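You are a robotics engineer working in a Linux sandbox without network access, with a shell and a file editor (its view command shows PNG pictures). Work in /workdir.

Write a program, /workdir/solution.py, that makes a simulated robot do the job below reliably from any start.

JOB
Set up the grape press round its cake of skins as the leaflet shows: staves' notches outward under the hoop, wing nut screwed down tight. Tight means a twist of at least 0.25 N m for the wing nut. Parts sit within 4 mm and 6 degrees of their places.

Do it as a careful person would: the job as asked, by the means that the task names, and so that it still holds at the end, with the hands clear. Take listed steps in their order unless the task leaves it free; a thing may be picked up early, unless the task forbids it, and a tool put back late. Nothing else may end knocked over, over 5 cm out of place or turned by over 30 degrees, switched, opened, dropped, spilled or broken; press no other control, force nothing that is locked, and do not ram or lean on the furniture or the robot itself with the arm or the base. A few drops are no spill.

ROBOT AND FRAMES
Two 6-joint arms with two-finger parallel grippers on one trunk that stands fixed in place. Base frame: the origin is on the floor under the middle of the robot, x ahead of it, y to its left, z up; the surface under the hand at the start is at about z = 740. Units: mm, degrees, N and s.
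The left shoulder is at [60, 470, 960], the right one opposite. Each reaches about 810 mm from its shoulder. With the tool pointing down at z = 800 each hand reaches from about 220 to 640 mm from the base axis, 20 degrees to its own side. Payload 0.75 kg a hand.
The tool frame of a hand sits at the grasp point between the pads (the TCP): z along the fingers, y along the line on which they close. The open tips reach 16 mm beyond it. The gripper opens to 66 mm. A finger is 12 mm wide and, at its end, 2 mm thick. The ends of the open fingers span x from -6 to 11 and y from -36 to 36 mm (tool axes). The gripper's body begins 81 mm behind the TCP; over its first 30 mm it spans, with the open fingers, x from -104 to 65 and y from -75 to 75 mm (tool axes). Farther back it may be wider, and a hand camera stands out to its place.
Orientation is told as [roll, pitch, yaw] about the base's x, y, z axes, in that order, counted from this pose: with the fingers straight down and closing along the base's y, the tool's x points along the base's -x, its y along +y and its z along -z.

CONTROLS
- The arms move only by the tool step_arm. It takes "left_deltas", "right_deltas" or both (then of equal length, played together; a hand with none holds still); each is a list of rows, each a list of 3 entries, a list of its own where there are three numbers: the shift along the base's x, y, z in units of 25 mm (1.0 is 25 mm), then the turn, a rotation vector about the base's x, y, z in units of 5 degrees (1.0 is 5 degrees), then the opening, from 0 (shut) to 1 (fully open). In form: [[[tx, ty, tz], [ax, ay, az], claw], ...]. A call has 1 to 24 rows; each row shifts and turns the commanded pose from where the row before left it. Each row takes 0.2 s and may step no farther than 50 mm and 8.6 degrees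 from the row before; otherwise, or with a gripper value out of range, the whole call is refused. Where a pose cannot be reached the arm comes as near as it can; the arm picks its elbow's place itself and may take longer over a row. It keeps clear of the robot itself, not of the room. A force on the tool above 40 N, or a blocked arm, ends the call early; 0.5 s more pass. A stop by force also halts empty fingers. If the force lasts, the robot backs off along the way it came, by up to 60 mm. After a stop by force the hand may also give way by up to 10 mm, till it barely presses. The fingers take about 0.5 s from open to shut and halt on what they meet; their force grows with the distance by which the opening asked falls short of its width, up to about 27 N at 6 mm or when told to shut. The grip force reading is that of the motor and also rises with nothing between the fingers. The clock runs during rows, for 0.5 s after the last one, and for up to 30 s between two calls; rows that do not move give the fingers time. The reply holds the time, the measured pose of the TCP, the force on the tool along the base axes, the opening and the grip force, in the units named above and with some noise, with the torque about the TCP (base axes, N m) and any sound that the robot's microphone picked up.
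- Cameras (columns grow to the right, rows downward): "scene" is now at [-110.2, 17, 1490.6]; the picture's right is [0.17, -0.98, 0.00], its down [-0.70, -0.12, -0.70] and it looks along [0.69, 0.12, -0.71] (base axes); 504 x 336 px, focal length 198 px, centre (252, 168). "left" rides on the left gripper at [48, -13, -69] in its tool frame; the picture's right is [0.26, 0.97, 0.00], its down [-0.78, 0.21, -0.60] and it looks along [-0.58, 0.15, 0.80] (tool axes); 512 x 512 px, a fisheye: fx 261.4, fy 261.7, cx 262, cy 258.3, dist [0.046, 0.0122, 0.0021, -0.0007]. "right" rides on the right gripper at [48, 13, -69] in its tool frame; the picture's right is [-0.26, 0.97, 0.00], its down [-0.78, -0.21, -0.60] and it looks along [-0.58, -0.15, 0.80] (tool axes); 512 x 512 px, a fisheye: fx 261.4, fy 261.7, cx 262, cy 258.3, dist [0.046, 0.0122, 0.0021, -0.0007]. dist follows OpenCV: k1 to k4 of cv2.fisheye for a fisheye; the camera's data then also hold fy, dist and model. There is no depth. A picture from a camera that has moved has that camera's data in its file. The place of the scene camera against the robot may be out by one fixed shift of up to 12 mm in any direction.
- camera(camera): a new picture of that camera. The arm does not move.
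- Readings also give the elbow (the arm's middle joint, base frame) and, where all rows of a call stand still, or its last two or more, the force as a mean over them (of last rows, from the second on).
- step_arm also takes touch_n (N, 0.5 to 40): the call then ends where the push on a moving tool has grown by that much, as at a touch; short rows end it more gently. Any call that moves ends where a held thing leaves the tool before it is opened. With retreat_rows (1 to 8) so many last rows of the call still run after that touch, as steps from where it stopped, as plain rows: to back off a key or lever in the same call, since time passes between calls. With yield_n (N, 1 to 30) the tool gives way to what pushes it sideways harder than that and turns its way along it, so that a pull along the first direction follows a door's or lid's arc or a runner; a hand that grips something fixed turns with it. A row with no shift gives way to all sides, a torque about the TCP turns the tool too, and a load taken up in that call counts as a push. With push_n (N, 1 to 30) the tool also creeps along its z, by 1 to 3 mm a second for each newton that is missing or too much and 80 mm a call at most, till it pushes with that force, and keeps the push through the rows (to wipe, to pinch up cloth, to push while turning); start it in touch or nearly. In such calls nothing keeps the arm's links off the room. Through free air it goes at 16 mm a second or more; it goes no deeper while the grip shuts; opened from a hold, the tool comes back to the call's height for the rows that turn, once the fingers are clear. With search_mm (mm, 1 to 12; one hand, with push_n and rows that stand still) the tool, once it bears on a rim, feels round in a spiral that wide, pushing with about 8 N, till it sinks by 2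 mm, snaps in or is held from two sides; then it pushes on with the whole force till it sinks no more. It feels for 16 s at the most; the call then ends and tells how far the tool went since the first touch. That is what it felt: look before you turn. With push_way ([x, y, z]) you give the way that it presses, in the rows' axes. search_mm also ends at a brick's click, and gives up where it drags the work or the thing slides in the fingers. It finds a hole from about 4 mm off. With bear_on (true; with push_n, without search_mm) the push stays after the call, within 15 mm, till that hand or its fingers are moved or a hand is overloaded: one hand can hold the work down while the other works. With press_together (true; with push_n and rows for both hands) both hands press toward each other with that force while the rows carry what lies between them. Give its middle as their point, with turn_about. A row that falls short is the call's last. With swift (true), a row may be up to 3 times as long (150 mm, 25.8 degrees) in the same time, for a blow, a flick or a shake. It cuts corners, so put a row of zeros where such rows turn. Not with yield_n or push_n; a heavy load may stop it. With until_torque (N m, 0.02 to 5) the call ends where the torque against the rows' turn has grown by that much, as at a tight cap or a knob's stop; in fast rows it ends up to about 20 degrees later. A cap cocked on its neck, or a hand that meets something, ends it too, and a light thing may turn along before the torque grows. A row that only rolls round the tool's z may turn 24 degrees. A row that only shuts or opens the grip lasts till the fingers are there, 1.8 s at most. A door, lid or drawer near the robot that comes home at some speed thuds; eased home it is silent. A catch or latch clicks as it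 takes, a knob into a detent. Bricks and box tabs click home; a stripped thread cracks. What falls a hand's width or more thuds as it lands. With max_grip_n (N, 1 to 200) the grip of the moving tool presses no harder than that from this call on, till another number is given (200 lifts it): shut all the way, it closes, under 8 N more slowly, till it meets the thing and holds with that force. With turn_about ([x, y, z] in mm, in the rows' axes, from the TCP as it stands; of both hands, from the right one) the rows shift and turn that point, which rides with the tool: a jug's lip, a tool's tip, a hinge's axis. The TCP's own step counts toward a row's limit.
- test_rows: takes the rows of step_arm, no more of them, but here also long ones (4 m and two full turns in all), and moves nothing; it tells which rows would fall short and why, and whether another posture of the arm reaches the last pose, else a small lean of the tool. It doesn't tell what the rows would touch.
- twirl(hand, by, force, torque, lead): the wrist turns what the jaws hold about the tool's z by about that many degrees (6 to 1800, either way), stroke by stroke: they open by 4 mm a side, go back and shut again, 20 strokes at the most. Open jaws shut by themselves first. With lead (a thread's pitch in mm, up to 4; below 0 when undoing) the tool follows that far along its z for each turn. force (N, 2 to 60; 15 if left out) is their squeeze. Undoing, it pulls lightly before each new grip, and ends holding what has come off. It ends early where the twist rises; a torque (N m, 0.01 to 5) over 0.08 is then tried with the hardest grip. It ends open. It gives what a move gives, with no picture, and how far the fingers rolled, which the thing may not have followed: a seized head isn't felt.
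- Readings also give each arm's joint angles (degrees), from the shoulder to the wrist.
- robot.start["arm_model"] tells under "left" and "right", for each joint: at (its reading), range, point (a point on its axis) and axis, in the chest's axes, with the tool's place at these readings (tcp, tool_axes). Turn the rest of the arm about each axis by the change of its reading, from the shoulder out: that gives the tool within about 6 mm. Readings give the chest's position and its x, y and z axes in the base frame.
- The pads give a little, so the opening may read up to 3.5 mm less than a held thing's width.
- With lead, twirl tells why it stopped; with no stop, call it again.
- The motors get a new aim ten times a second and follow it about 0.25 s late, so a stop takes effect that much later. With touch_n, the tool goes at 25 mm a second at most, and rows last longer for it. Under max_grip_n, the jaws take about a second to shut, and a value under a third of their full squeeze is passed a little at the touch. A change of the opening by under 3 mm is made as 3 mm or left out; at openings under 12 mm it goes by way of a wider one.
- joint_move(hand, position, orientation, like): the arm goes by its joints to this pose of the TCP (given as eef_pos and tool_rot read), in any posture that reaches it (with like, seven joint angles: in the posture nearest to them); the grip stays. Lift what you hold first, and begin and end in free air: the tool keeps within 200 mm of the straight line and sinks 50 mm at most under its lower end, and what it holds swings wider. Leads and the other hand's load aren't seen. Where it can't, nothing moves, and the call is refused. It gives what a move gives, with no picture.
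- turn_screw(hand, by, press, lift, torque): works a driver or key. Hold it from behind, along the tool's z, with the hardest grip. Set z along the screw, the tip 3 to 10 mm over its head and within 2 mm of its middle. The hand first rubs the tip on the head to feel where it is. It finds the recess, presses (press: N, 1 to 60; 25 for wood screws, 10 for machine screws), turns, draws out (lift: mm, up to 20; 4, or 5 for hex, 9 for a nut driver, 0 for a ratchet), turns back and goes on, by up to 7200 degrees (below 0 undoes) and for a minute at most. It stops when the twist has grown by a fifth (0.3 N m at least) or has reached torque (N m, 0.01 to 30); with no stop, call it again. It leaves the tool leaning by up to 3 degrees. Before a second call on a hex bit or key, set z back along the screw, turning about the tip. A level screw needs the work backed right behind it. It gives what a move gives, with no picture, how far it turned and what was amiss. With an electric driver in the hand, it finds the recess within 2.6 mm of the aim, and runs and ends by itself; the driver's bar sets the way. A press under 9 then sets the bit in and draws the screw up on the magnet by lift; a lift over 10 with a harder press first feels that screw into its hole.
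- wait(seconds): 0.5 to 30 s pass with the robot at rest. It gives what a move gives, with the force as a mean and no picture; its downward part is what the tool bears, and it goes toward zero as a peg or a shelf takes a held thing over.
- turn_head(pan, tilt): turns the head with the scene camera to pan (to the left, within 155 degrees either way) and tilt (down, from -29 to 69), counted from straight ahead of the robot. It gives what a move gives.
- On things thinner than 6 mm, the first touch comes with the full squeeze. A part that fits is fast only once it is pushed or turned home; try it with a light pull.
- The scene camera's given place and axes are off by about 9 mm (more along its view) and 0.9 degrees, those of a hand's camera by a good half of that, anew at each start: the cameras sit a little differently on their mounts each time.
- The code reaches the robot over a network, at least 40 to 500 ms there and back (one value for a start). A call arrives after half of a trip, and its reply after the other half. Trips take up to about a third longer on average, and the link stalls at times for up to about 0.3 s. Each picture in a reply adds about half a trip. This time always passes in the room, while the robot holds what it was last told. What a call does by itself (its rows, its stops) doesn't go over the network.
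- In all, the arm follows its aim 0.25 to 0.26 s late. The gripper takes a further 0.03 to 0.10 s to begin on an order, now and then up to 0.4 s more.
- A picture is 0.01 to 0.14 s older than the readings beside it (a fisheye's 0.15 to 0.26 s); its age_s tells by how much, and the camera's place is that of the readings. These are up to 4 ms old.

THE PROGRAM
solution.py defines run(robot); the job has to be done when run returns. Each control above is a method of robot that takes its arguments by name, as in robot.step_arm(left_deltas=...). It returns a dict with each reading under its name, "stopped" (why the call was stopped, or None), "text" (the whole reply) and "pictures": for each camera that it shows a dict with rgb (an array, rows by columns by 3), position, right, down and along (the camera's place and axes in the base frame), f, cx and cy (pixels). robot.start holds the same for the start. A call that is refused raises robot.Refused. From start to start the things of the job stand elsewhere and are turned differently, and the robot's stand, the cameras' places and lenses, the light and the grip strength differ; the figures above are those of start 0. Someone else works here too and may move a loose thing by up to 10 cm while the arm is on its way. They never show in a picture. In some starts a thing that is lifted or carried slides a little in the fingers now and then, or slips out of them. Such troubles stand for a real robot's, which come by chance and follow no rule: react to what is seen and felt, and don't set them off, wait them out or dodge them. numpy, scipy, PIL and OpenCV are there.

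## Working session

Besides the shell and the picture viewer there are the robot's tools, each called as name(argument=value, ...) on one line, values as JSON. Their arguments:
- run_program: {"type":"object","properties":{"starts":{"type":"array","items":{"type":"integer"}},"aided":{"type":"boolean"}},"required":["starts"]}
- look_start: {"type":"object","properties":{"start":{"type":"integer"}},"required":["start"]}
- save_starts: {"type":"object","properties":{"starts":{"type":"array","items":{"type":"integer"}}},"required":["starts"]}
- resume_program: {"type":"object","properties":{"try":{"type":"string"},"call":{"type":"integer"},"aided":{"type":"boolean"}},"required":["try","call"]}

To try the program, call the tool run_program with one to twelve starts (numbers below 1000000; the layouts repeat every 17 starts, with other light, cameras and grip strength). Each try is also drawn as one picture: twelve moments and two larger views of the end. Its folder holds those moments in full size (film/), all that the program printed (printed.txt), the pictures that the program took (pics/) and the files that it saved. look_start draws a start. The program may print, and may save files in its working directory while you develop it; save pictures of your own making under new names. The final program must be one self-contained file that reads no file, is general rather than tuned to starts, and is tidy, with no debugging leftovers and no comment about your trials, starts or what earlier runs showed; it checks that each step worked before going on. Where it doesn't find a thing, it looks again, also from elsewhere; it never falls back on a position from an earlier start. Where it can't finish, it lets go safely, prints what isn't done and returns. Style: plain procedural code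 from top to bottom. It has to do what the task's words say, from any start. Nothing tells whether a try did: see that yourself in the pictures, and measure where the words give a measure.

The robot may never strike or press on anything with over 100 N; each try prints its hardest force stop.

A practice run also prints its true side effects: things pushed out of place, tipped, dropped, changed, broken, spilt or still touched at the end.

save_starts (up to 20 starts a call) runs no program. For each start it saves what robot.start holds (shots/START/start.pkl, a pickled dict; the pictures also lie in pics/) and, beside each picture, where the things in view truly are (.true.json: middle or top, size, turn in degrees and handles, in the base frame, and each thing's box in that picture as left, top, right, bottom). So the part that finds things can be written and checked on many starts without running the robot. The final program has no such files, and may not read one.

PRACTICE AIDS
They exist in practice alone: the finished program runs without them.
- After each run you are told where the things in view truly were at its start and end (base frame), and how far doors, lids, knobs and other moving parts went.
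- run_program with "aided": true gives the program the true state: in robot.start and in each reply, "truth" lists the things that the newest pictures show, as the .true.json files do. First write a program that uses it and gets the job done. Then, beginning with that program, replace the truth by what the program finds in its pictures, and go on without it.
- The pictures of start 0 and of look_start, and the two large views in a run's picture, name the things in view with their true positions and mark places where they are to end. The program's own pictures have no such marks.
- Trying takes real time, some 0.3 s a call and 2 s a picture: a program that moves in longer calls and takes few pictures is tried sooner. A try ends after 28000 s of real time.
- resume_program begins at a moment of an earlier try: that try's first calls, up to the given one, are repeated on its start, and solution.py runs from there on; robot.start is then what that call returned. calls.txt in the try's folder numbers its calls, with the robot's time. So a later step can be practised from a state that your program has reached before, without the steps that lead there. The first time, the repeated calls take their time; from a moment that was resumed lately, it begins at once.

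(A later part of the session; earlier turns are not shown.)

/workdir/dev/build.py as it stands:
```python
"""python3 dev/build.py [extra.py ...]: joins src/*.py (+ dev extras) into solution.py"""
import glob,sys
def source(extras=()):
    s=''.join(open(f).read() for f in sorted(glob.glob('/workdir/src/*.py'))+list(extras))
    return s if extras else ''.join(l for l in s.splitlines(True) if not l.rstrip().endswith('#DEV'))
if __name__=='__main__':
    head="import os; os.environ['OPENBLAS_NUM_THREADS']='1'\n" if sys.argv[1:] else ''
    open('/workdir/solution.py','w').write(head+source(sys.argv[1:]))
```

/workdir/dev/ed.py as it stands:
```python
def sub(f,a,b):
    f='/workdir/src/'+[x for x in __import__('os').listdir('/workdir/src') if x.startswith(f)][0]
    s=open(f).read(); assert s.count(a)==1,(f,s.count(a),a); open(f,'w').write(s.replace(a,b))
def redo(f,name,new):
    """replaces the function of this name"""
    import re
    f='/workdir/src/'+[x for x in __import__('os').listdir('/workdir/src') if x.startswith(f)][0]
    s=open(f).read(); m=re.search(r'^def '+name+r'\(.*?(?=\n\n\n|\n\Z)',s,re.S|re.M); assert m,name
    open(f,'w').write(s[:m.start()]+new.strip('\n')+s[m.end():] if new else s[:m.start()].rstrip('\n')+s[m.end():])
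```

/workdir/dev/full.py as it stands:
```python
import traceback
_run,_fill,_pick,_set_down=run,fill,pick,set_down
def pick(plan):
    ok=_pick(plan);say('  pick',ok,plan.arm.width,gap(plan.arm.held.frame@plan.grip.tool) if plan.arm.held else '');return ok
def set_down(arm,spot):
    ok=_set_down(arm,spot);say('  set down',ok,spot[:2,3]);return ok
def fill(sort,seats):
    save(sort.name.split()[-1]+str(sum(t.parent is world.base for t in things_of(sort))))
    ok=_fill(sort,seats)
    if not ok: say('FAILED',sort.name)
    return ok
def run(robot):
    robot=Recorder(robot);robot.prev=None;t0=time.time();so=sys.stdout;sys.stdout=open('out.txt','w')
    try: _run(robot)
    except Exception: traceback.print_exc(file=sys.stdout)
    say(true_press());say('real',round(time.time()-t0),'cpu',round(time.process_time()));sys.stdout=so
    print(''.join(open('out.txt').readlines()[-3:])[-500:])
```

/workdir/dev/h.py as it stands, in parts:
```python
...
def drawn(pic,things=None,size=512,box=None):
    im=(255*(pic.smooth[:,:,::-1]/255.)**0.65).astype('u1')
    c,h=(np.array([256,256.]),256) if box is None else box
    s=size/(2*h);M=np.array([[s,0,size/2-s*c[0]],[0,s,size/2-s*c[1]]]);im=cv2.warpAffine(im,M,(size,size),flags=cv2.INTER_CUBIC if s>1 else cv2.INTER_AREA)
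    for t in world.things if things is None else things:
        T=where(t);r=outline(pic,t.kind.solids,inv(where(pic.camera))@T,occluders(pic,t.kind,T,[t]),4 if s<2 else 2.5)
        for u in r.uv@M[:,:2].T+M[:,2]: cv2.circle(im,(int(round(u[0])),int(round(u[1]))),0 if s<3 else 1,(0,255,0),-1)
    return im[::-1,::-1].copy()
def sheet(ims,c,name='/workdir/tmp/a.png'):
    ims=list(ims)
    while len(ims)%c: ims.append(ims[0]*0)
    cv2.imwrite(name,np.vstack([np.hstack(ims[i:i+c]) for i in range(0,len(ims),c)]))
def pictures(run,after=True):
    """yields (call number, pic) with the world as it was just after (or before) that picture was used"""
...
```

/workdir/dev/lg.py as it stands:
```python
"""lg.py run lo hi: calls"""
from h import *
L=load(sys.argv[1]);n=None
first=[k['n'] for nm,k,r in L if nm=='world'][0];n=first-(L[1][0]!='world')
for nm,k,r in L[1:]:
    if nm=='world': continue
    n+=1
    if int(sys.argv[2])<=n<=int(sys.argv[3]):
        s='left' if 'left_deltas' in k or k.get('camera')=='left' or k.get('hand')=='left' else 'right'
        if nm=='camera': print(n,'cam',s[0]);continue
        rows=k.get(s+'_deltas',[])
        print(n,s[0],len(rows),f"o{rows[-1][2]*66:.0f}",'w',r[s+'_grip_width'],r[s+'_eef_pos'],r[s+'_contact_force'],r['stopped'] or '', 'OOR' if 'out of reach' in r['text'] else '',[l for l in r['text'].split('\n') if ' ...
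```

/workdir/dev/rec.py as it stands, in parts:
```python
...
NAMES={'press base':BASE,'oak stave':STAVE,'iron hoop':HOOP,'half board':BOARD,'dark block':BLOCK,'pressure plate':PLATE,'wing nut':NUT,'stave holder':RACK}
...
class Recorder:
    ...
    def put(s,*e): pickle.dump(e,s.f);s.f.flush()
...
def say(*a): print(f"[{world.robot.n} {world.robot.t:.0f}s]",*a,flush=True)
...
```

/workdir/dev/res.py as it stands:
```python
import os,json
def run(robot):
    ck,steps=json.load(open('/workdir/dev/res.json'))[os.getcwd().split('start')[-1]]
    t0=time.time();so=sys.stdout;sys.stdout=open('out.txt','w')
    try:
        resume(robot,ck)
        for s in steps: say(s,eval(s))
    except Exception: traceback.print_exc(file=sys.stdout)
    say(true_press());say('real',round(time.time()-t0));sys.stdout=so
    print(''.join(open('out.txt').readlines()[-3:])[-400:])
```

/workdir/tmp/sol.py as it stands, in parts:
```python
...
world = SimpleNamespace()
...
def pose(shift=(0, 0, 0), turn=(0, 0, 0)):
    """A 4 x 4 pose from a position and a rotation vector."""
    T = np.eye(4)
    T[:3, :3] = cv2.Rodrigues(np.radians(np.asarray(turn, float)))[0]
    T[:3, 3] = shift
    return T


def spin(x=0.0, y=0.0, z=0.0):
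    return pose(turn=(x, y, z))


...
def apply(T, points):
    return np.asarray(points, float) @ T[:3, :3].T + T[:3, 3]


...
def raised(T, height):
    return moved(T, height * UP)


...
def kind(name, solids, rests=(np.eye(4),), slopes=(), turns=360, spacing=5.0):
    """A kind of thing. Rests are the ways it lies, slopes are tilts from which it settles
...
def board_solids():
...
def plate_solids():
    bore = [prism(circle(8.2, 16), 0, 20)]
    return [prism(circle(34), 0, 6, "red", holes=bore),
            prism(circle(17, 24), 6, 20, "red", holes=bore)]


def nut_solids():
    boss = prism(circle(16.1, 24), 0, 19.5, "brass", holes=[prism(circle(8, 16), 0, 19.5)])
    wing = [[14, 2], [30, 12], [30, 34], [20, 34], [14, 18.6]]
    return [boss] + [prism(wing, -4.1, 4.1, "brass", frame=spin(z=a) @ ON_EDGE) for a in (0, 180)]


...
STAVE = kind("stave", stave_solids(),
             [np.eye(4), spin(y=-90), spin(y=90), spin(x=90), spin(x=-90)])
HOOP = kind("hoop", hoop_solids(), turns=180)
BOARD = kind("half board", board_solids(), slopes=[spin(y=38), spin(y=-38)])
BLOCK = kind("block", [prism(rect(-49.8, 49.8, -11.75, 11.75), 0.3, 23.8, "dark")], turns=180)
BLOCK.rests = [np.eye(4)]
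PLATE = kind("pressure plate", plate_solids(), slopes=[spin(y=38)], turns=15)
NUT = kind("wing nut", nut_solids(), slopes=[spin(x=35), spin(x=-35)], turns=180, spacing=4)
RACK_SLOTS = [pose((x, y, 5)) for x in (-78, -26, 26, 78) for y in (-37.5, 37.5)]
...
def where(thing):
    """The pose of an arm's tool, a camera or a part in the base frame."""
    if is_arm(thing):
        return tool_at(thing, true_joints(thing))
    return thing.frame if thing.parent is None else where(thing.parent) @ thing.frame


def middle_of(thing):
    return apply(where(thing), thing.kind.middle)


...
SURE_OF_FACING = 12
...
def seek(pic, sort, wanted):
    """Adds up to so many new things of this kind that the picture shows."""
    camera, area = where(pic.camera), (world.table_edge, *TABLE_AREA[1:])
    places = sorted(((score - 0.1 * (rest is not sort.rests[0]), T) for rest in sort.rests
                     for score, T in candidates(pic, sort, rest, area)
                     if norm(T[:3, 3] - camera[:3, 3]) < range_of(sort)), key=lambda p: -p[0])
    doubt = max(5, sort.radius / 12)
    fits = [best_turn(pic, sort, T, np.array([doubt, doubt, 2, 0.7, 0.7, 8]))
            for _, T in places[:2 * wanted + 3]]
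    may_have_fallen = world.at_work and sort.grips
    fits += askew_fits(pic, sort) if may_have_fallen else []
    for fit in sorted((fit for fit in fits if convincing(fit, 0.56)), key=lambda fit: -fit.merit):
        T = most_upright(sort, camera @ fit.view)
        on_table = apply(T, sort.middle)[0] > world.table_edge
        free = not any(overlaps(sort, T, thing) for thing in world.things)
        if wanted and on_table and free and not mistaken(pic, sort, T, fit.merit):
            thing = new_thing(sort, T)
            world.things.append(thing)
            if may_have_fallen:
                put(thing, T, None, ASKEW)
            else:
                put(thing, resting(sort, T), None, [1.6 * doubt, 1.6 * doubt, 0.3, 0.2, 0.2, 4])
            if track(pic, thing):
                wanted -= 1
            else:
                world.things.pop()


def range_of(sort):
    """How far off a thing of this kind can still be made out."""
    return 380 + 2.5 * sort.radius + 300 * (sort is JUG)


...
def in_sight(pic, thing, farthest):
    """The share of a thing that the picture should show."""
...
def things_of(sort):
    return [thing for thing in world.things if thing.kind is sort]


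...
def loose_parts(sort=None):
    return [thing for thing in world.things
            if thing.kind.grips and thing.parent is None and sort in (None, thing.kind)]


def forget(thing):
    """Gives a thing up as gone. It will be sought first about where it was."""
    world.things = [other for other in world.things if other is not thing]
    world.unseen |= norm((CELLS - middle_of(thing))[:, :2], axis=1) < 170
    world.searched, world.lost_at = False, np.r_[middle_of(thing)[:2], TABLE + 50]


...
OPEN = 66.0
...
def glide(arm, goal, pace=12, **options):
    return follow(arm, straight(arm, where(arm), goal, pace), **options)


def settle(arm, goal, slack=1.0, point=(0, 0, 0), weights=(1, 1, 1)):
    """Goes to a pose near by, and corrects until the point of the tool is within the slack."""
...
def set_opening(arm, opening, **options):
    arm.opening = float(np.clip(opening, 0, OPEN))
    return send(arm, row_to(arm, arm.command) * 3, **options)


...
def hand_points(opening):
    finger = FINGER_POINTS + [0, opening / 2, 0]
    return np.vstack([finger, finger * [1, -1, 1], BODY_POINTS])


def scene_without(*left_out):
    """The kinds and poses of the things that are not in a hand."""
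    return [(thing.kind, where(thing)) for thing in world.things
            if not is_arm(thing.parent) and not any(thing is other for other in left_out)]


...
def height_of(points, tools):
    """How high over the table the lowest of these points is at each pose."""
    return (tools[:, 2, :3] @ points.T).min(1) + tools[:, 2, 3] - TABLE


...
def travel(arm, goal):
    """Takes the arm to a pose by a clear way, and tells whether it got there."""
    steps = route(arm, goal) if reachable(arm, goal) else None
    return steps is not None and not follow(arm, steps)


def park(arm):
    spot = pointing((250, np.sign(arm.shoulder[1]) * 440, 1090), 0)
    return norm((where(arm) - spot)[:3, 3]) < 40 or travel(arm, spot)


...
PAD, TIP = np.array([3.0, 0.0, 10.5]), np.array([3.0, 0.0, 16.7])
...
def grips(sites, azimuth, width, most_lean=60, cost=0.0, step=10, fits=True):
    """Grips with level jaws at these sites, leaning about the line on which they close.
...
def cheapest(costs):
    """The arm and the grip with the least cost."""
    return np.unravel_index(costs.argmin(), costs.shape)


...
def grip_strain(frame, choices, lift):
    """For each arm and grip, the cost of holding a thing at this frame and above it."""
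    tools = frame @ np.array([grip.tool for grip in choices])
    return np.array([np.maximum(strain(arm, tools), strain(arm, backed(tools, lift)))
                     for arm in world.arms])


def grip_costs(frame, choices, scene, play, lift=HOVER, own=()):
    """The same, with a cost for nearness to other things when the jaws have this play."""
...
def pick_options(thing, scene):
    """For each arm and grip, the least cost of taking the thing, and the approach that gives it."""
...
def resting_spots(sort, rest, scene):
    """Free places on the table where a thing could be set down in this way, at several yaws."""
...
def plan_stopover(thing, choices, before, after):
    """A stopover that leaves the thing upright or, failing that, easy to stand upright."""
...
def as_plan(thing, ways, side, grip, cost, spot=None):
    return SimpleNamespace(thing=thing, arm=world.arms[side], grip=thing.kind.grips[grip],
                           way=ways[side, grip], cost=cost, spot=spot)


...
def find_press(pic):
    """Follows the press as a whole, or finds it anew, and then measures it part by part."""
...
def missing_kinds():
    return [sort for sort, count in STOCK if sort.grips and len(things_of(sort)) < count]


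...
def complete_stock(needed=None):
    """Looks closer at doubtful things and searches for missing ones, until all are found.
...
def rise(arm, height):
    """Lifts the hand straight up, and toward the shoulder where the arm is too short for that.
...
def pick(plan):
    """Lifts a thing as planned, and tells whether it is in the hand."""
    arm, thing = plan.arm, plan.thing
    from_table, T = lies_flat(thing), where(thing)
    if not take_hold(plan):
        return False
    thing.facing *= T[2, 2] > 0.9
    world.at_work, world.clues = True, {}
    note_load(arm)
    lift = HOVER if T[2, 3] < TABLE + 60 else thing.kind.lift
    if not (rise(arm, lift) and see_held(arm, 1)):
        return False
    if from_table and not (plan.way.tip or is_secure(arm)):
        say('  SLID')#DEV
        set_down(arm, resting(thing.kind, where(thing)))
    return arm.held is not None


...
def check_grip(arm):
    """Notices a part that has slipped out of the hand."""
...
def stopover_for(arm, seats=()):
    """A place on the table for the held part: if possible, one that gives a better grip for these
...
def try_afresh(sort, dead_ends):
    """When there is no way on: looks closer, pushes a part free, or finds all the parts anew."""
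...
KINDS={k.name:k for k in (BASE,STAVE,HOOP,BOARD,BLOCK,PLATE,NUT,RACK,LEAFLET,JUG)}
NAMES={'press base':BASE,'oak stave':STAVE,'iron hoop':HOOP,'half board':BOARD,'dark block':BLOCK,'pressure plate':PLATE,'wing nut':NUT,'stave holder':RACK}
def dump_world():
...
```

```bash
cd /workdir; cut -c1-220 runs/045_start98/out.txt; echo; cut -c1-260 runs/046_start99/out.txt
```

```text
[545 0s] checkpoint board1
[587 1314s] half board right 13 lean 90.0 way 0 0 22 cost 13.7 stop [ 397.9 -339.4  757.4]
[600 1335s]   pick True 13.5 [ 0.3 -0.1 -0.9 -0.1  0.8 -0.1]
[606 1353s]   before release [ 0.1  0.9  0.5 -0.2 -0.1  0.3] [-2.8  0.   2.4]
[610 1358s]   set down False [ 426.6 -328.4]
[610 1358s] half board right 14 lean 20.0 way 0 0 22 cost 4.2  [ 435.2 -308.   759.1]
[624 1380s]   pick True 13.2 [-0.3 -0.  -0.4  0.2  0.3  0.1]
[629 1394s]   aligned [-2.1  0.3 36.1 -0.  -0.2 -0.3] [-1.2 -2.7 -0.6] [-0.2 -0.1 -0.7  0.1  0.3 -0. ]
[631 1397s]   lower 23 [-1.9 -0.6 24.4] [-1.8 -0.6 24.2 -0.2 -0.2  0.1] [0.3 0.6 0.7]
[633 1401s]   lower 11 [-0.9 -1.2 12. ] [-0.9 -0.8 12.2 -0.2  0.1  0. ] [0.3 0.9 1.5]
[635 1404s]   lower -1 [-0.  -0.5  0.3] [-0.4 -0.7  0.4 -0.   0.3  0.1] [-0.2 -0.3  4.2]
[638 1409s]   seated? [-0.3 -0.7 -0.1  0.6  0.1  0. ] ('true-base', array([ -2., -27., 120.]), -91.0, 0, 'est', array([ -1.2, -27.2, 118.8]))
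[638 1409s] fill(BOARD,[BOARD_SEATS[1]]) True
[638 1409s] base [ 474. -107.] -1.0 est[-2.  -0.5] 60/1 61/0 62/1 62/0 61/0 61/0 60/1 62/0 hoop(-1.0,-1.0,115,1,0) board(-1.5,-27.0,120,0,0) board(-0.5,27.0,120,0,0)
[638 1409s] real 187

[379 0s] [forget(t) for t in loose_parts(STAVE)] [None, None]
[379 0s] setattr(world,'lost_at',np.array([390,-70,790.])) None
[385 790s] complete_stock(STAVE) None
[385 790s] [middle_of(t) for t in loose_parts(STAVE)] [array([388.4, -85.5, 747.8])]
[399 823s]   shoved right 3.8 7.75 45 45.8 [ 1.8  4.  -3.1]
[401 826s] (lambda t,p:(p,shove(t,p.site,p.way,45),call_in_doubt(t)))(loose_parts(STAVE)[0],plan_push(loose_parts(STAVE)[0],45)) (namespace(cost=np.float64(13.76463106696144), site=array([ -0.5, -23.6, 107.8]), way=array([ 0.1,  0.4, -0.9])), True, None)
[401 826s] checkpoint stave7
[404 833s] stave right 38 lean 100.0 way 0 0 22 cost 26.9 stop [394.4 -68.8 743.3]
[417 856s]   pick True 36.9 [  6.3  -0.3   1.8  -0.2 -33.2  -0.7]
[424 870s]   before release [ 0.5  0.3 -0.3 -0.1  0.   0.1] [-0.6 -2.8  1.4]
[427 874s]   set down True [324.5 -75.8]
[427 874s] stave right 38 lean 60.0 way 0 0 22 cost 12.9 stop [ 351. -121.  746.]
[441 901s]   pick True 36.9 [ 78.1  -1.4  45.7 -89.5  -1.  155. ]
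[445 910s]   before release [-0.5  0.6 -0.3  0.2  0.1  0.2] [0.7 0.5 2.1]
[448 914s]   set down True [ 375.5 -164.2]
[452 922s] stave right 38 lean 60.0 way 0 0 22 cost 12.6 stop [ 350.5 -121.3  745.7]
[467 946s]   pick True 36.9 [ 77.5  -0.7  45.4 -89.9  -0.7 155.3]
[472 957s]   before release [-0.3 -1.1  0.4  0.2 -0.2  0. ] [-3.1 -1.7  1.7]
[475 960s]   set down True [ 375.5 -164.2]
[475 960s] stave right 38 lean 60.0 way 0 0 22 cost 12.6 stop [ 350.3 -118.4  746.1]
[483 981s]   pick False 60.9 
[483 981s] stave right 38 lean 60.0 way 0 0 22 cost 13.7 stop [ 351.8 -120.9  745.6]
[498 1007s]   pick True 36.9 [ 0.5  0.1  0.9  0.8  0.  -0.3]
[500 1020s]   set down False [ 530. -270.]
[502 1028s]   set down False [ 500. -240.]
[502 1028s]   LOST
[510 1047s] stave right 38 lean 70.0 way 0 0 22 cost 14.6 stop [ 486.8 -257.9  745.6]
[523 1068s]   pick True 36.9 [-0.3 -0.   0.2  0.2 -0.3  1.1]
[532 1087s]   before release [ 0.1  0.8 -0.7 -0.2 -0.1  0. ] [ 4.8  0.8 -4.1]
[535 1090s]   set down True [ 500. -240.]
[535 1090s] stave right 7 lean 25.0 way 0 0 22 cost 3.3  [ 500.2 -240.8  790.8]
[552 1114s]   pick True 5.9 [-0.6 -0.4 -0.4  0.3 -0.2  0.7]
[562 1138s]   entry -1 1 [-1.6  6.4 12.7] [-1.3 -1.5 10.9] [ 0.6 -3.2 10.4] [ 5.2  4.8 -2.5] 1.1 felt 1.1 True [ 0.9 -0.6 -0.7]
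[565 1142s]   seated? [-0.1 -1.   0.3 -0.8  0.1 -0.1] ('true-base', array([-61.,  -4.,  77.]), -177.0, 0, 'est', array([-61.1,  -1.5,  77.3]))
[565 1142s] fill(STAVE,empty_slots()) True
[565 1142s] base [508. -42.] -87.0 est[  0.5 -10.8] 61/0 61/0 62/0 61/0 62/0 61/0 60/0 60/0
[565 1142s] real 337
```

```bash
cd /workdir/dev; python3 lg.py 046:99 400 503 | grep -v " cam " | grep -E "stopped|OOR|sound" | cut -c1-200; python3 lg.py 046:99 400 503 | grep cam | tr '\n' ' '; cat > t3.py <<'EOF'
from h import *
for n,get in pictures('046:99'):
    if 400<n<505:
        pic=get()
        t=[t for t in world.robot.truth if t['name']=='oak stave' and norm(np.subtract(t['centre'][:2],(508,-42)))>75]
        s=[t for t in things_of(STAVE) if t.parent is not world.base]
        print(n,[(x['centre'],x['yaw'],x['tilt']) for x in t],[(middle_of(a).round(),where(a)[:3,0].round(1),where(a)[:3,2].round(1),round(a.facing),a.parent is not None) for a in s])
EOF
python3 t3.py | sed 's/array//g' | cut -c1-200
```

```text
500 r 16 o0 w 26.9 [533.7, -287.6, 913.4] [1.0, -0.5, 2.2] stopped in row 12 (right hand): the held thing left the tool; the commanded pose is now the measured one  
404 cam r 408 cam r 410 cam r 412 cam r 417 cam r 419 cam r 422 cam r 427 cam r 432 cam r 434 cam r 436 cam r 441 cam r 442 cam r 444 cam r 448 cam r 452 cam r 457 cam r 459 cam r 461 cam r 467 cam r 468 cam r 471 cam r 475 cam r 480 cam r 482 cam r 488 cam r 491 cam r 493 cam r 498 cam r 404 [([394.0, -60.0, 746.0], 146.0, 90)] [(([394., -69., 743.]), ([-0.,  0., -1.]), ([ 0.8, -0.6, -0. ]), 12, False)]
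408 [([394.0, -60.0, 746.0], 146.0, 90)] [(([394., -68., 744.]), ([-0.,  0., -1.]), ([ 0.8, -0.6, -0. ]), 12, False)]
410 [([394.0, -60.0, 746.0], 146.0, 90)] [(([394., -69., 744.]), ([-0.,  0., -1.]), ([ 0.8, -0.6, -0. ]), 14, False)]
412 [([394.0, -60.0, 746.0], 146.0, 90)] [(([394., -69., 744.]), ([-0.,  0., -1.]), ([ 0.8, -0.6, -0. ]), 16, False)]
417 [([382.0, -57.0, 766.0], 148.0, 123)] [(([383., -66., 765.]), ([-0.5,  0.3, -0.8]), ([ 0.7, -0.5, -0.6]), 22, True)]
419 [([352.0, -107.0, 793.0], 101.0, 92)] [(([ 351., -116.,  791.]), ([-0. ,  0.1, -1. ]), ([ 0.5, -0.9, -0.1]), 39, True)]
422 [([352.0, -111.0, 757.0], -80.0, 89)] [(([ 351., -120.,  756.]), ([-0.,  0., -1.]), ([ 0.5, -0.9, -0. ]), 39, True)]
427 [([351.0, -111.0, 746.0], 121.0, 90)] [(([ 351., -121.,  746.]), ([-0.,  0., -1.]), ([ 0.5, -0.9, -0. ]), 12, False)]
432 [([351.0, -111.0, 746.0], 121.0, 90)] [(([ 350., -119.,  746.]), ([-0.,  0., -1.]), ([ 0.5, -0.9, -0. ]), 11, False)]
434 [([351.0, -111.0, 746.0], 121.0, 90)] [(([ 350., -118.,  746.]), ([-0., -0., -1.]), ([ 0.5, -0.9,  0. ]), 13, False)]
436 [([351.0, -111.0, 746.0], 121.0, 90)] [(([ 350., -117.,  746.]), ([-0., -0., -1.]), ([ 0.5, -0.9,  0. ]), 12, False)]
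441 [([348.0, -110.0, 790.0], -153.0, 90)] [(([ 347., -117.,  790.]), ([-0., -0., -1.]), ([-0.5,  0.9, -0. ]), 1, True)]
442 [([348.0, -110.0, 791.0], -152.0, 90)] [(([ 347., -117.,  790.]), ([-0., -0., -1.]), ([-0.5,  0.9, -0. ]), 2, True)]
444 [([352.0, -114.0, 755.0], 60.0, 91)] [(([ 350., -121.,  755.]), ([-0., -0., -1.]), ([-0.5,  0.9, -0. ]), 2, True)]
448 [([351.0, -113.0, 746.0], 121.0, 90)] [(([ 350., -120.,  746.]), ([ 0., -0., -1.]), ([-0.5,  0.9, -0. ]), 2, False)]
452 [([351.0, -113.0, 746.0], 121.0, 90)] [(([ 350., -121.,  746.]), ([ 0., -0., -1.]), ([ 0.5, -0.9,  0. ]), 11, False)]
457 [([351.0, -113.0, 746.0], 121.0, 90)] [(([ 350., -121.,  746.]), ([ 0., -0., -1.]), ([ 0.5, -0.9,  0. ]), 12, False)]
459 [([351.0, -113.0, 746.0], 121.0, 90)] [(([ 350., -121.,  746.]), ([ 0., -0., -1.]), ([ 0.5, -0.9,  0. ]), 12, False)]
461 [([351.0, -113.0, 746.0], 121.0, 90)] [(([ 350., -121.,  746.]), ([ 0., -0., -1.]), ([ 0.5, -0.9,  0. ]), 12, False)]
467 [([349.0, -114.0, 791.0], -59.0, 90)] [(([ 348., -122.,  791.]), ([-0., -0., -1.]), ([-0.5,  0.9, -0. ]), 1, True)]
468 [([349.0, -115.0, 792.0], -65.0, 90)] [(([ 348., -122.,  791.]), ([-0., -0., -1.]), ([-0.5,  0.9, -0. ]), 2, True)]
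471 [([351.0, -113.0, 756.0], 83.0, 91)] [(([ 350., -121.,  756.]), ([-0., -0., -1.]), ([-0.5,  0.9,  0. ]), 3, True)]
475 [([352.0, -111.0, 746.0], 119.0, 90)] [(([ 350., -118.,  746.]), ([ 0., -0., -1.]), ([-0.5,  0.9, -0. ]), 3, False)]
480 [([352.0, -111.0, 746.0], 119.0, 90)] [(([ 351., -120.,  746.]), ([ 0., -0., -1.]), ([-0.5,  0.9, -0. ]), 1, False)]
482 [([352.0, -111.0, 746.0], 119.0, 90)] [(([ 352., -121.,  746.]), ([ 0.,  0., -1.]), ([ 0.5, -0.9, -0. ]), 1, False)]
488 [([352.0, -111.0, 746.0], 119.0, 90)] [(([ 351., -120.,  745.]), ([-0.,  0., -1.]), ([ 0.5, -0.9, -0. ]), 2, False)]
491 [([352.0, -111.0, 746.0], 119.0, 90)] [(([ 351., -119.,  745.]), ([-0., -0., -1.]), ([ 0.5, -0.9, -0. ]), 1, False)]
493 [([352.0, -111.0, 746.0], 119.0, 90)] [(([ 351., -119.,  745.]), ([-0., -0., -1.]), ([ 0.5, -0.9,  0. ]), 0, False)]
498 [([352.0, -109.0, 791.0], -114.0, 90)] [(([ 351., -117.,  790.]), ([-0., -0., -1.]), ([ 0.5, -0.9,  0. ]), 3, True)]
```

```bash
cd /workdir/dev; python3 - <<'EOF'
from ed import *
sub('i','''    thing.facing *= T[2, 2] > 0.9
''','''    if T[2, 2] < 0.9:
        thing.facing = min(thing.facing, SURE_OF_FACING / 2)
''')
EOF
cat > tumble.py <<'EOF'
def true_of(sort): return [(t['centre'],t['yaw'],t['tilt']) for t in world.robot.truth or [] if NAMES.get(t['name']) is sort]
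def tumble(sort,tilt,axis=(0,1,0)):
    """dev: takes an upright thing and lets it go tilted, just over the table"""
    th=min([t for t in loose_parts(sort)],key=lambda t:pick_options(t,scene_without(t))[0].min());scene=scene_without(th)
    before,ways=pick_options(th,scene);before+=[0 if g.fits else np.inf for g in sort.grips]
    R=pose(turn=tilt*np.array(axis,float));best=(np.inf,)
    first=np.flatnonzero(np.isfinite(before).any(0));G=[sort.grips[i] for i in first]
    for h in (3,15,30,50,80,120):
        rest=raised(R,-apply(R,sort.cloud)[:,2].min())
        spots=[raised(s,h) for s in resting_spots(sort,rest,scene)]
        spots=[s for s in spots if min(norm(middle_of(o)[:2]-s[:2,3]) for o in world.things if o is not th)>100] or spots
        hope=[(before[:,first]+grip_strain(s,G,20)+np.where(height_of(hand_points(60),s@np.array([g.tool for g in G]))>12,0,np.inf)).min() for s in spots]
        for i in np.argsort(hope)[:15]:
            c=before[:,first]+grip_costs(spots[i],G,scene,20,20)
            if c.min()<best[0]: best=(c.min(),spots[i],*cheapest(c))
        if best[0]<np.inf: break
    say('tumble',sort.name,h,best[0])
    if best[0]==np.inf: return
    _,spot,side,g=best;plan=as_plan(th,ways,side,first[g],0);arm=plan.arm
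    if not pick(plan): return 'no pick'
    goal=spot@inv(th.frame)
    travel(arm,raised(goal,20));settle(arm,goal,3)
    set_opening(arm,OPEN);set_opening(arm,OPEN);put(th,where(th),None,[2]*6);forget(th);arm.held=None;glide(arm,where(arm)@pose((0,0,-30)));rise(arm,60);park(arm)
    return true_of(sort)
def rescue(sort):
    dead=0
    for _ in range(8):
        complete_stock(sort)
        bad=[t for t in loose_parts(sort) if where(t)[2,2]<.9]
        say('state',[(middle_of(t),where(t)[2,:3].round(2)) for t in loose_parts(sort)],true_of(sort))
        if not bad and sort not in missing_kinds(): return True
        stop=None
        if bad:
            th=bad[0];before,ways=pick_options(th,scene_without(th));before+=th.failures*world.dice.uniform(0,4,before.shape)
            stop=plan_stopover(th,sort.grips,before,np.array([[0 if g.fits else np.inf for g in sort.grips]]*2))
        if not stop: dead+=1;say('no plan',np.isfinite(before).sum() if bad else None);try_afresh(sort,dead);continue
        plan=as_plan(th,ways,stop.side,stop.grip,stop.cost,stop.spot);say('plan',plan.arm.side,plan.grip.width,apply(plan.grip.tool,PAD),vars(plan.way),round(stop.cost,1),stop.spot[2,:3].round(2))
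        if not pick(plan): th.failures+=1
        say(true_of(sort))
        for _ in range(3):
            check_grip(plan.arm)
            if plan.arm.held:
                stop=stopover_for(plan.arm);say('stop',stop and stop.spot[2,:3].round(2))
                if stop: set_down(plan.arm,stop.spot)
EOF
cd /workdir; grep -h -m1 "checkpoint stave0" runs/044_start100/out.txt runs/044_start93/out.txt runs/044_start95/out.txt
cat > dev/res.json <<'EOF'
{"100":["044_start100/ck_stave0.pkl",["tumble(PLATE,125)","rescue(PLATE)","tumble(NUT,90,(1,0,0))","rescue(NUT)","tumble(BOARD,-115)","rescue(BOARD)"]]}
EOF
python3 dev/build.py dev/rec.py dev/full.py dev/tumble.py dev/res.py
```

```text
[30 96s] checkpoint stave0
[34 122s] checkpoint stave0
[35 115s] checkpoint stave0
```

resume_program(try="044_start100", call=30, aided=true)

```text
start 100: the program ran to its end; ended at 309 s after 94 calls; force stops 0; side effects: none; picture: runs/047_start100/film.png
truly, at the start (base frame, mm): press base middle [421.0, -38.0, 840.0], turned -90.0 degrees; oak stave middle [330.0, 113.0, 791.0], turned 177.0 degrees; oak stave middle [434.0, 331.0, 791.0], turned 5.0 degrees; oak stave middle [276.0, -41.0, 791.0], turned -157.0 degrees; oak stave middle [438.0, 132.0, 791.0], turned 15.0 degrees; oak stave middle [415.0, 442.0, 791.0], turned -171.0 degrees; oak stave middle [281.0, 65.0, 791.0], turned -89.0 degrees; oak stave middle [273.0, 418.0, 791.0], turned 101.0 degrees; oak stave middle [562.0, 223.0, 791.0], turned 125.0 degrees; iron hoop middle [284.0, -263.0, 749.0], turned -102.0 degrees; half board middle [445.0, -201.0, 760.0], turned -100.0 degrees; dark block middle [514.0, -444.0, 752.0], turned 83.0 degrees; half board middle [450.0,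 -302.0, 760.0], turned -93.0 degrees; dark block middle [432.0, -430.0, 752.0], turned -54.0 degrees; pressure plate middle [305.0, -503.0, 750.0], turned -166.0 degrees; wing nut middle [543.0, 313.0, 757.0], turned -152.0 degrees
truly, at the end (base frame, mm): press base middle [421.0, -38.0, 840.0], turned -90.0 degrees; oak stave middle [330.0, 113.0, 791.0], turned 177.0 degrees; oak stave middle [434.0, 331.0, 791.0], turned 5.0 degrees; oak stave middle [276.0, -41.0, 791.0], turned -157.0 degrees; oak stave middle [438.0, 132.0, 791.0], turned 15.0 degrees; oak stave middle [415.0, 442.0, 791.0], turned -171.0 degrees; oak stave middle [281.0, 65.0, 791.0], turned -89.0 degrees; oak stave middle [273.0, 418.0, 791.0], turned 101.0 degrees; oak stave middle [562.0, 223.0, 791.0], turned 125.0 degrees; iron hoop middle [284.0, -263.0, 749.0], turned -102.0 degrees; half board middle [445.0, -201.0, 760.0], turned -100.0 degrees; dark block middle [514.0, -444.0, 752.0], turned 83.0 degrees; half board middle [450.0, -302.0, 760.0], turned -93.0 degrees; dark block middle [432.0, -430.0, 752.0], turned -54.0 degrees; pressure plate middle [566.0, -368.0, 750.0], turned -7.0 degrees; wing nut middle [356.0, 430.0, 757.0], turned 30.0 degrees
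[124 309s] rescue(BOARD) True
[124 309s] base [421. -38.] -90.0 est[0.5 4.7]
[124 309s] real 143
```

```bash
cd /workdir; cut -c1-240 runs/047_start100/out.txt | sed 's/array//g'
```

```text
[30 0s] tumble pressure plate 50 4.8057744932097295
[43 116s]   pick True 33.0 [ 0.3  0.2  0.9  1.1  0.3 -0.9]
[52 141s] tumble(PLATE,125) [([566.0, -368.0, 750.0], -7.0, 180)]
[92 236s] state [(([ 571.6, -360.7,  761.3]), ([-0.1,  0.2,  1. ]))] [([566.0, -368.0, 750.0], -7.0, 180)]
[92 236s] rescue(PLATE) True
[92 236s] tumble wing nut 80 7.860437194840943
[107 265s]   pick True 31.2 [-0.8  0.2  0.2  0.  -0.4  0.4]
[117 293s] tumble(NUT,90,(1,0,0)) [([356.0, 430.0, 757.0], 30.0, 0)]
[124 309s] state [(([347.5, 438.7, 755.3]), ([-0., -0.,  1.]))] [([356.0, 430.0, 757.0], 30.0, 0)]
[124 309s] rescue(NUT) True
[124 309s] tumble half board 120 inf
[124 309s] tumble(BOARD,-115) None
[124 309s] state [(([ 449.1, -195.1,  758.9]), ([-0.,  0.,  1.])), (([ 455.8, -296.8,  759.2]), ([-0.,  0.,  1.]))] [([445.0, -201.0, 760.0], -100.0, 0), ([450.0, -302.0, 760.0], -93.0, 0)]
[124 309s] rescue(BOARD) True
[124 309s] base [421. -38.] -90.0 est[0.5 4.7]
[124 309s] real 143
```

```bash
cd /workdir/dev; cat > e47.py <<'EOF'
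from ed import *
sub('b','BOARD = kind("half board", board_solids(), slopes=[spin(y=38), spin(y=-38)])','''BOARD = kind("half board", board_solids(), [spin(y=tilt) for tilt in (0, 125, -123, 180)],
             [spin(y=38), spin(y=-38)])''')
sub('b','plate_solids(), slopes=[spin(y=38)], turns=15)','plate_solids(), [np.eye(4), spin(y=180)], [spin(y=38)], turns=15)')
sub('b','NUT = kind("wing nut", nut_solids(), slopes=[spin(x=35), spin(x=-35)], turns=180, spacing=4)','''ON_A_WING = [spin(x=tilt) @ spin(z=roll) for tilt in (90, -90) for roll in (24, -24)]
NUT = kind("wing nut", nut_solids(), [np.eye(4), spin(y=180)] + ON_A_WING,
           [spin(x=35), spin(x=-35)], turns=180, spacing=4)''')
sub('d','''    places = sorted(((score - 0.1 * (rest is not sort.rests[0]), T) for rest in sort.rests
''','''    rests = sort.rests if world.at_work or sort is STAVE else sort.rests[:1]
    places = sorted(((score - 0.1 * (rest is not rests[0]), T) for rest in rests
''')
sub('d','places[:2 * wanted + 3]]','places[:2 * wanted + max(len(rests) * world.at_work, 3)]]')
EOF
python3 e47.py; cat > t4.py <<'EOF'
from h import *
ims=[]
for n,get in pictures('047:100',False):
    if 52<n<93:
        pic=get();world.robot.t=0
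        for t in things_of(PLATE): forget(t)
        d=norm(where(pic.camera)[:3,3]-(566,-368,750))
        if d>450: continue
        find_press(pic);t0=time.time();seek(pic,PLATE,1)
        print(n,round(d),[(middle_of(t).round(),where(t)[2,:3].round(2)) for t in things_of(PLATE)],round(time.time()-t0,1))
        ims.append(drawn(pic,None,340))
sheet(ims[:6],3)
EOF
python3 t4.py
```

```text
55 212 [(array([ 574., -357.,  749.]), array([-0.1, -0. , -1. ]))] 0.4
58 276 [(array([ 573., -359.,  750.]), array([-0.,  0., -1.]))] 0.5
61 361 [] 0.5
64 222 [(array([ 575., -360.,  751.]), array([-0., -0., -1.]))] 0.6
76 206 [(array([ 574., -360.,  750.]), array([-0., -0., -1.]))] 0.6
86 377 [] 0.5
89 217 [(array([ 572., -360.,  751.]), array([-0., -0., -1.]))] 0.6
92 228 [(array([ 573., -361.,  750.]), array([-0.1,  0. , -1. ]))] 0.6
```

```bash
cd /workdir/dev; cat > t5.py <<'EOF'
from h import *
from collections import Counter
C=Counter()
for run in sys.argv[1:]:
  for n,get in pictures(run):
    if 8<n<45:
      for sort in (PLATE,NUT,BOARD):
        pic=get();world.robot.t=0;world.at_work=True;world.clues={}
        old=[t for t in things_of(sort) if t.sightings>1 and in_sight(pic,t,range_of(sort)-40)>.7]
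        if not old or len([t for t in things_of(sort)])<(2 if sort is BOARD else 1): continue
        forget(old[0]);known=list(world.things);seek(pic,sort,1)
        new=[t for t in world.things if not any(t is k for k in known)]
        r='none' if not new else 'ok' if norm(middle_of(new[0])-middle_of(old[0]))<8 and where(new[0])[2,2]>.95 else 'BAD'
        C[sort.name,r]+=1
        if r=='BAD': print(run,n,sort.name,middle_of(old[0]),middle_of(new[0]),where(new[0])[2,:3].round(2),round(norm(middle_of(old[0])-where(pic.camera)[:3,3])))
print(sorted(C.items()))
EOF
(python3 t5.py 044:89 044:90 044:91 044:93 044:94 044:95 > ../tmp/o1 & python3 t5.py 044:96 044:97 044:98 044:99 044:100 044:104 > ../tmp/o2; wait); cat ../tmp/o1 ../tmp/o2
```

```text
[(('half board', 'ok'), 10), (('pressure plate', 'ok'), 6), (('wing nut', 'ok'), 11)]
[(('half board', 'ok'), 15), (('pressure plate', 'ok'), 6), (('wing nut', 'ok'), 13)]
```

```bash
cd /workdir; ls; wc -l src/*; cat dev/res.json; cat dev/tumble.py; cat dev/res.py
```

```text
dev
pics
runs
shots
solution.py
src
start0
tmp
    74 src/a_poses.py
   175 src/b_shapes.py
   171 src/c_filter.py
   644 src/d_vision.py
   144 src/e_motion.py
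   165 src/f_clear.py
   354 src/g_plan.py
   153 src/h_look.py
   311 src/i_handle.py
   321 src/j_fit.py
   109 src/k_nut.py
   107 src/z_run.py
  2728 total
{"100":["044_start100/ck_stave0.pkl",["tumble(PLATE,125)","rescue(PLATE)","tumble(NUT,90,(1,0,0))","rescue(NUT)","tumble(BOARD,-115)","rescue(BOARD)"]]}
def true_of(sort): return [(t['centre'],t['yaw'],t['tilt']) for t in world.robot.truth or [] if NAMES.get(t['name']) is sort]
def tumble(sort,tilt,axis=(0,1,0)):
    """dev: takes an upright thing and lets it go tilted, just over the table"""
    th=min([t for t in loose_parts(sort)],key=lambda t:pick_options(t,scene_without(t))[0].min());scene=scene_without(th)
    before,ways=pick_options(th,scene);before+=[0 if g.fits else np.inf for g in sort.grips]
    R=pose(turn=tilt*np.array(axis,float));best=(np.inf,)
    first=np.flatnonzero(np.isfinite(before).any(0));G=[sort.grips[i] for i in first]
    for h in (3,15,30,50,80,120):
        rest=raised(R,-apply(R,sort.cloud)[:,2].min())
        spots=[raised(s,h) for s in resting_spots(sort,rest,scene)]
        spots=[s for s in spots if min(norm(middle_of(o)[:2]-s[:2,3]) for o in world.things if o is not th)>100] or spots
        hope=[(before[:,first]+grip_strain(s,G,20)+np.where(height_of(hand_points(60),s@np.array([g.tool for g in G]))>12,0,np.inf)).min() for s in spots]
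        for i in np.argsort(hope)[:15]:
            c=before[:,first]+grip_costs(spots[i],G,scene,20,20)
            if c.min()<best[0]: best=(c.min(),spots[i],*cheapest(c))
        if best[0]<np.inf: break
    say('tumble',sort.name,h,best[0])
    if best[0]==np.inf: return
    _,spot,side,g=best;plan=as_plan(th,ways,side,first[g],0);arm=plan.arm
    if not pick(plan): return 'no pick'
    goal=spot@inv(th.frame)
    travel(arm,raised(goal,20));settle(arm,goal,3)
    set_opening(arm,OPEN);set_opening(arm,OPEN);put(th,where(th),None,[2]*6);forget(th);arm.held=None;glide(arm,where(arm)@pose((0,0,-30)));rise(arm,60);park(arm)
    return true_of(sort)
def rescue(sort):
    dead=0
    for _ in range(8):
        complete_stock(sort)
        bad=[t for t in loose_parts(sort) if where(t)[2,2]<.9]
        say('state',[(middle_of(t),where(t)[2,:3].round(2)) for t in loose_parts(sort)],true_of(sort))
        if not bad and sort not in missing_kinds(): return True
        stop=None
        if bad:
            th=bad[0];before,ways=pick_options(th,scene_without(th));before+=th.failures*world.dice.uniform(0,4,before.shape)
            stop=plan_stopover(th,sort.grips,before,np.array([[0 if g.fits else np.inf for g in sort.grips]]*2))
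        if not stop: dead+=1;say('no plan',np.isfinite(before).sum() if bad else None);try_afresh(sort,dead);continue
        plan=as_plan(th,ways,stop.side,stop.grip,stop.cost,stop.spot);say('plan',plan.arm.side,plan.grip.width,apply(plan.grip.tool,PAD),vars(plan.way),round(stop.cost,1),stop.spot[2,:3].round(2))
        if not pick(plan): th.failures+=1
        say(true_of(sort))
        for _ in range(3):
            check_grip(plan.arm)
            if plan.arm.held:
                stop=stopover_for(plan.arm);say('stop',stop and stop.spot[2,:3].round(2))
                if stop: set_down(plan.arm,stop.spot)
import os,json
def run(robot):
    ck,steps=json.load(open('/workdir/dev/res.json'))[os.getcwd().split('start')[-1]]
    t0=time.time();so=sys.stdout;sys.stdout=open('out.txt','w')
    try:
        resume(robot,ck)
        for s in steps: say(s,eval(s))
    except Exception: traceback.print_exc(file=sys.stdout)
    say(true_press());say('real',round(time.time()-t0));sys.stdout=so
    print(''.join(open('out.txt').readlines()[-3:])[-400:])
```

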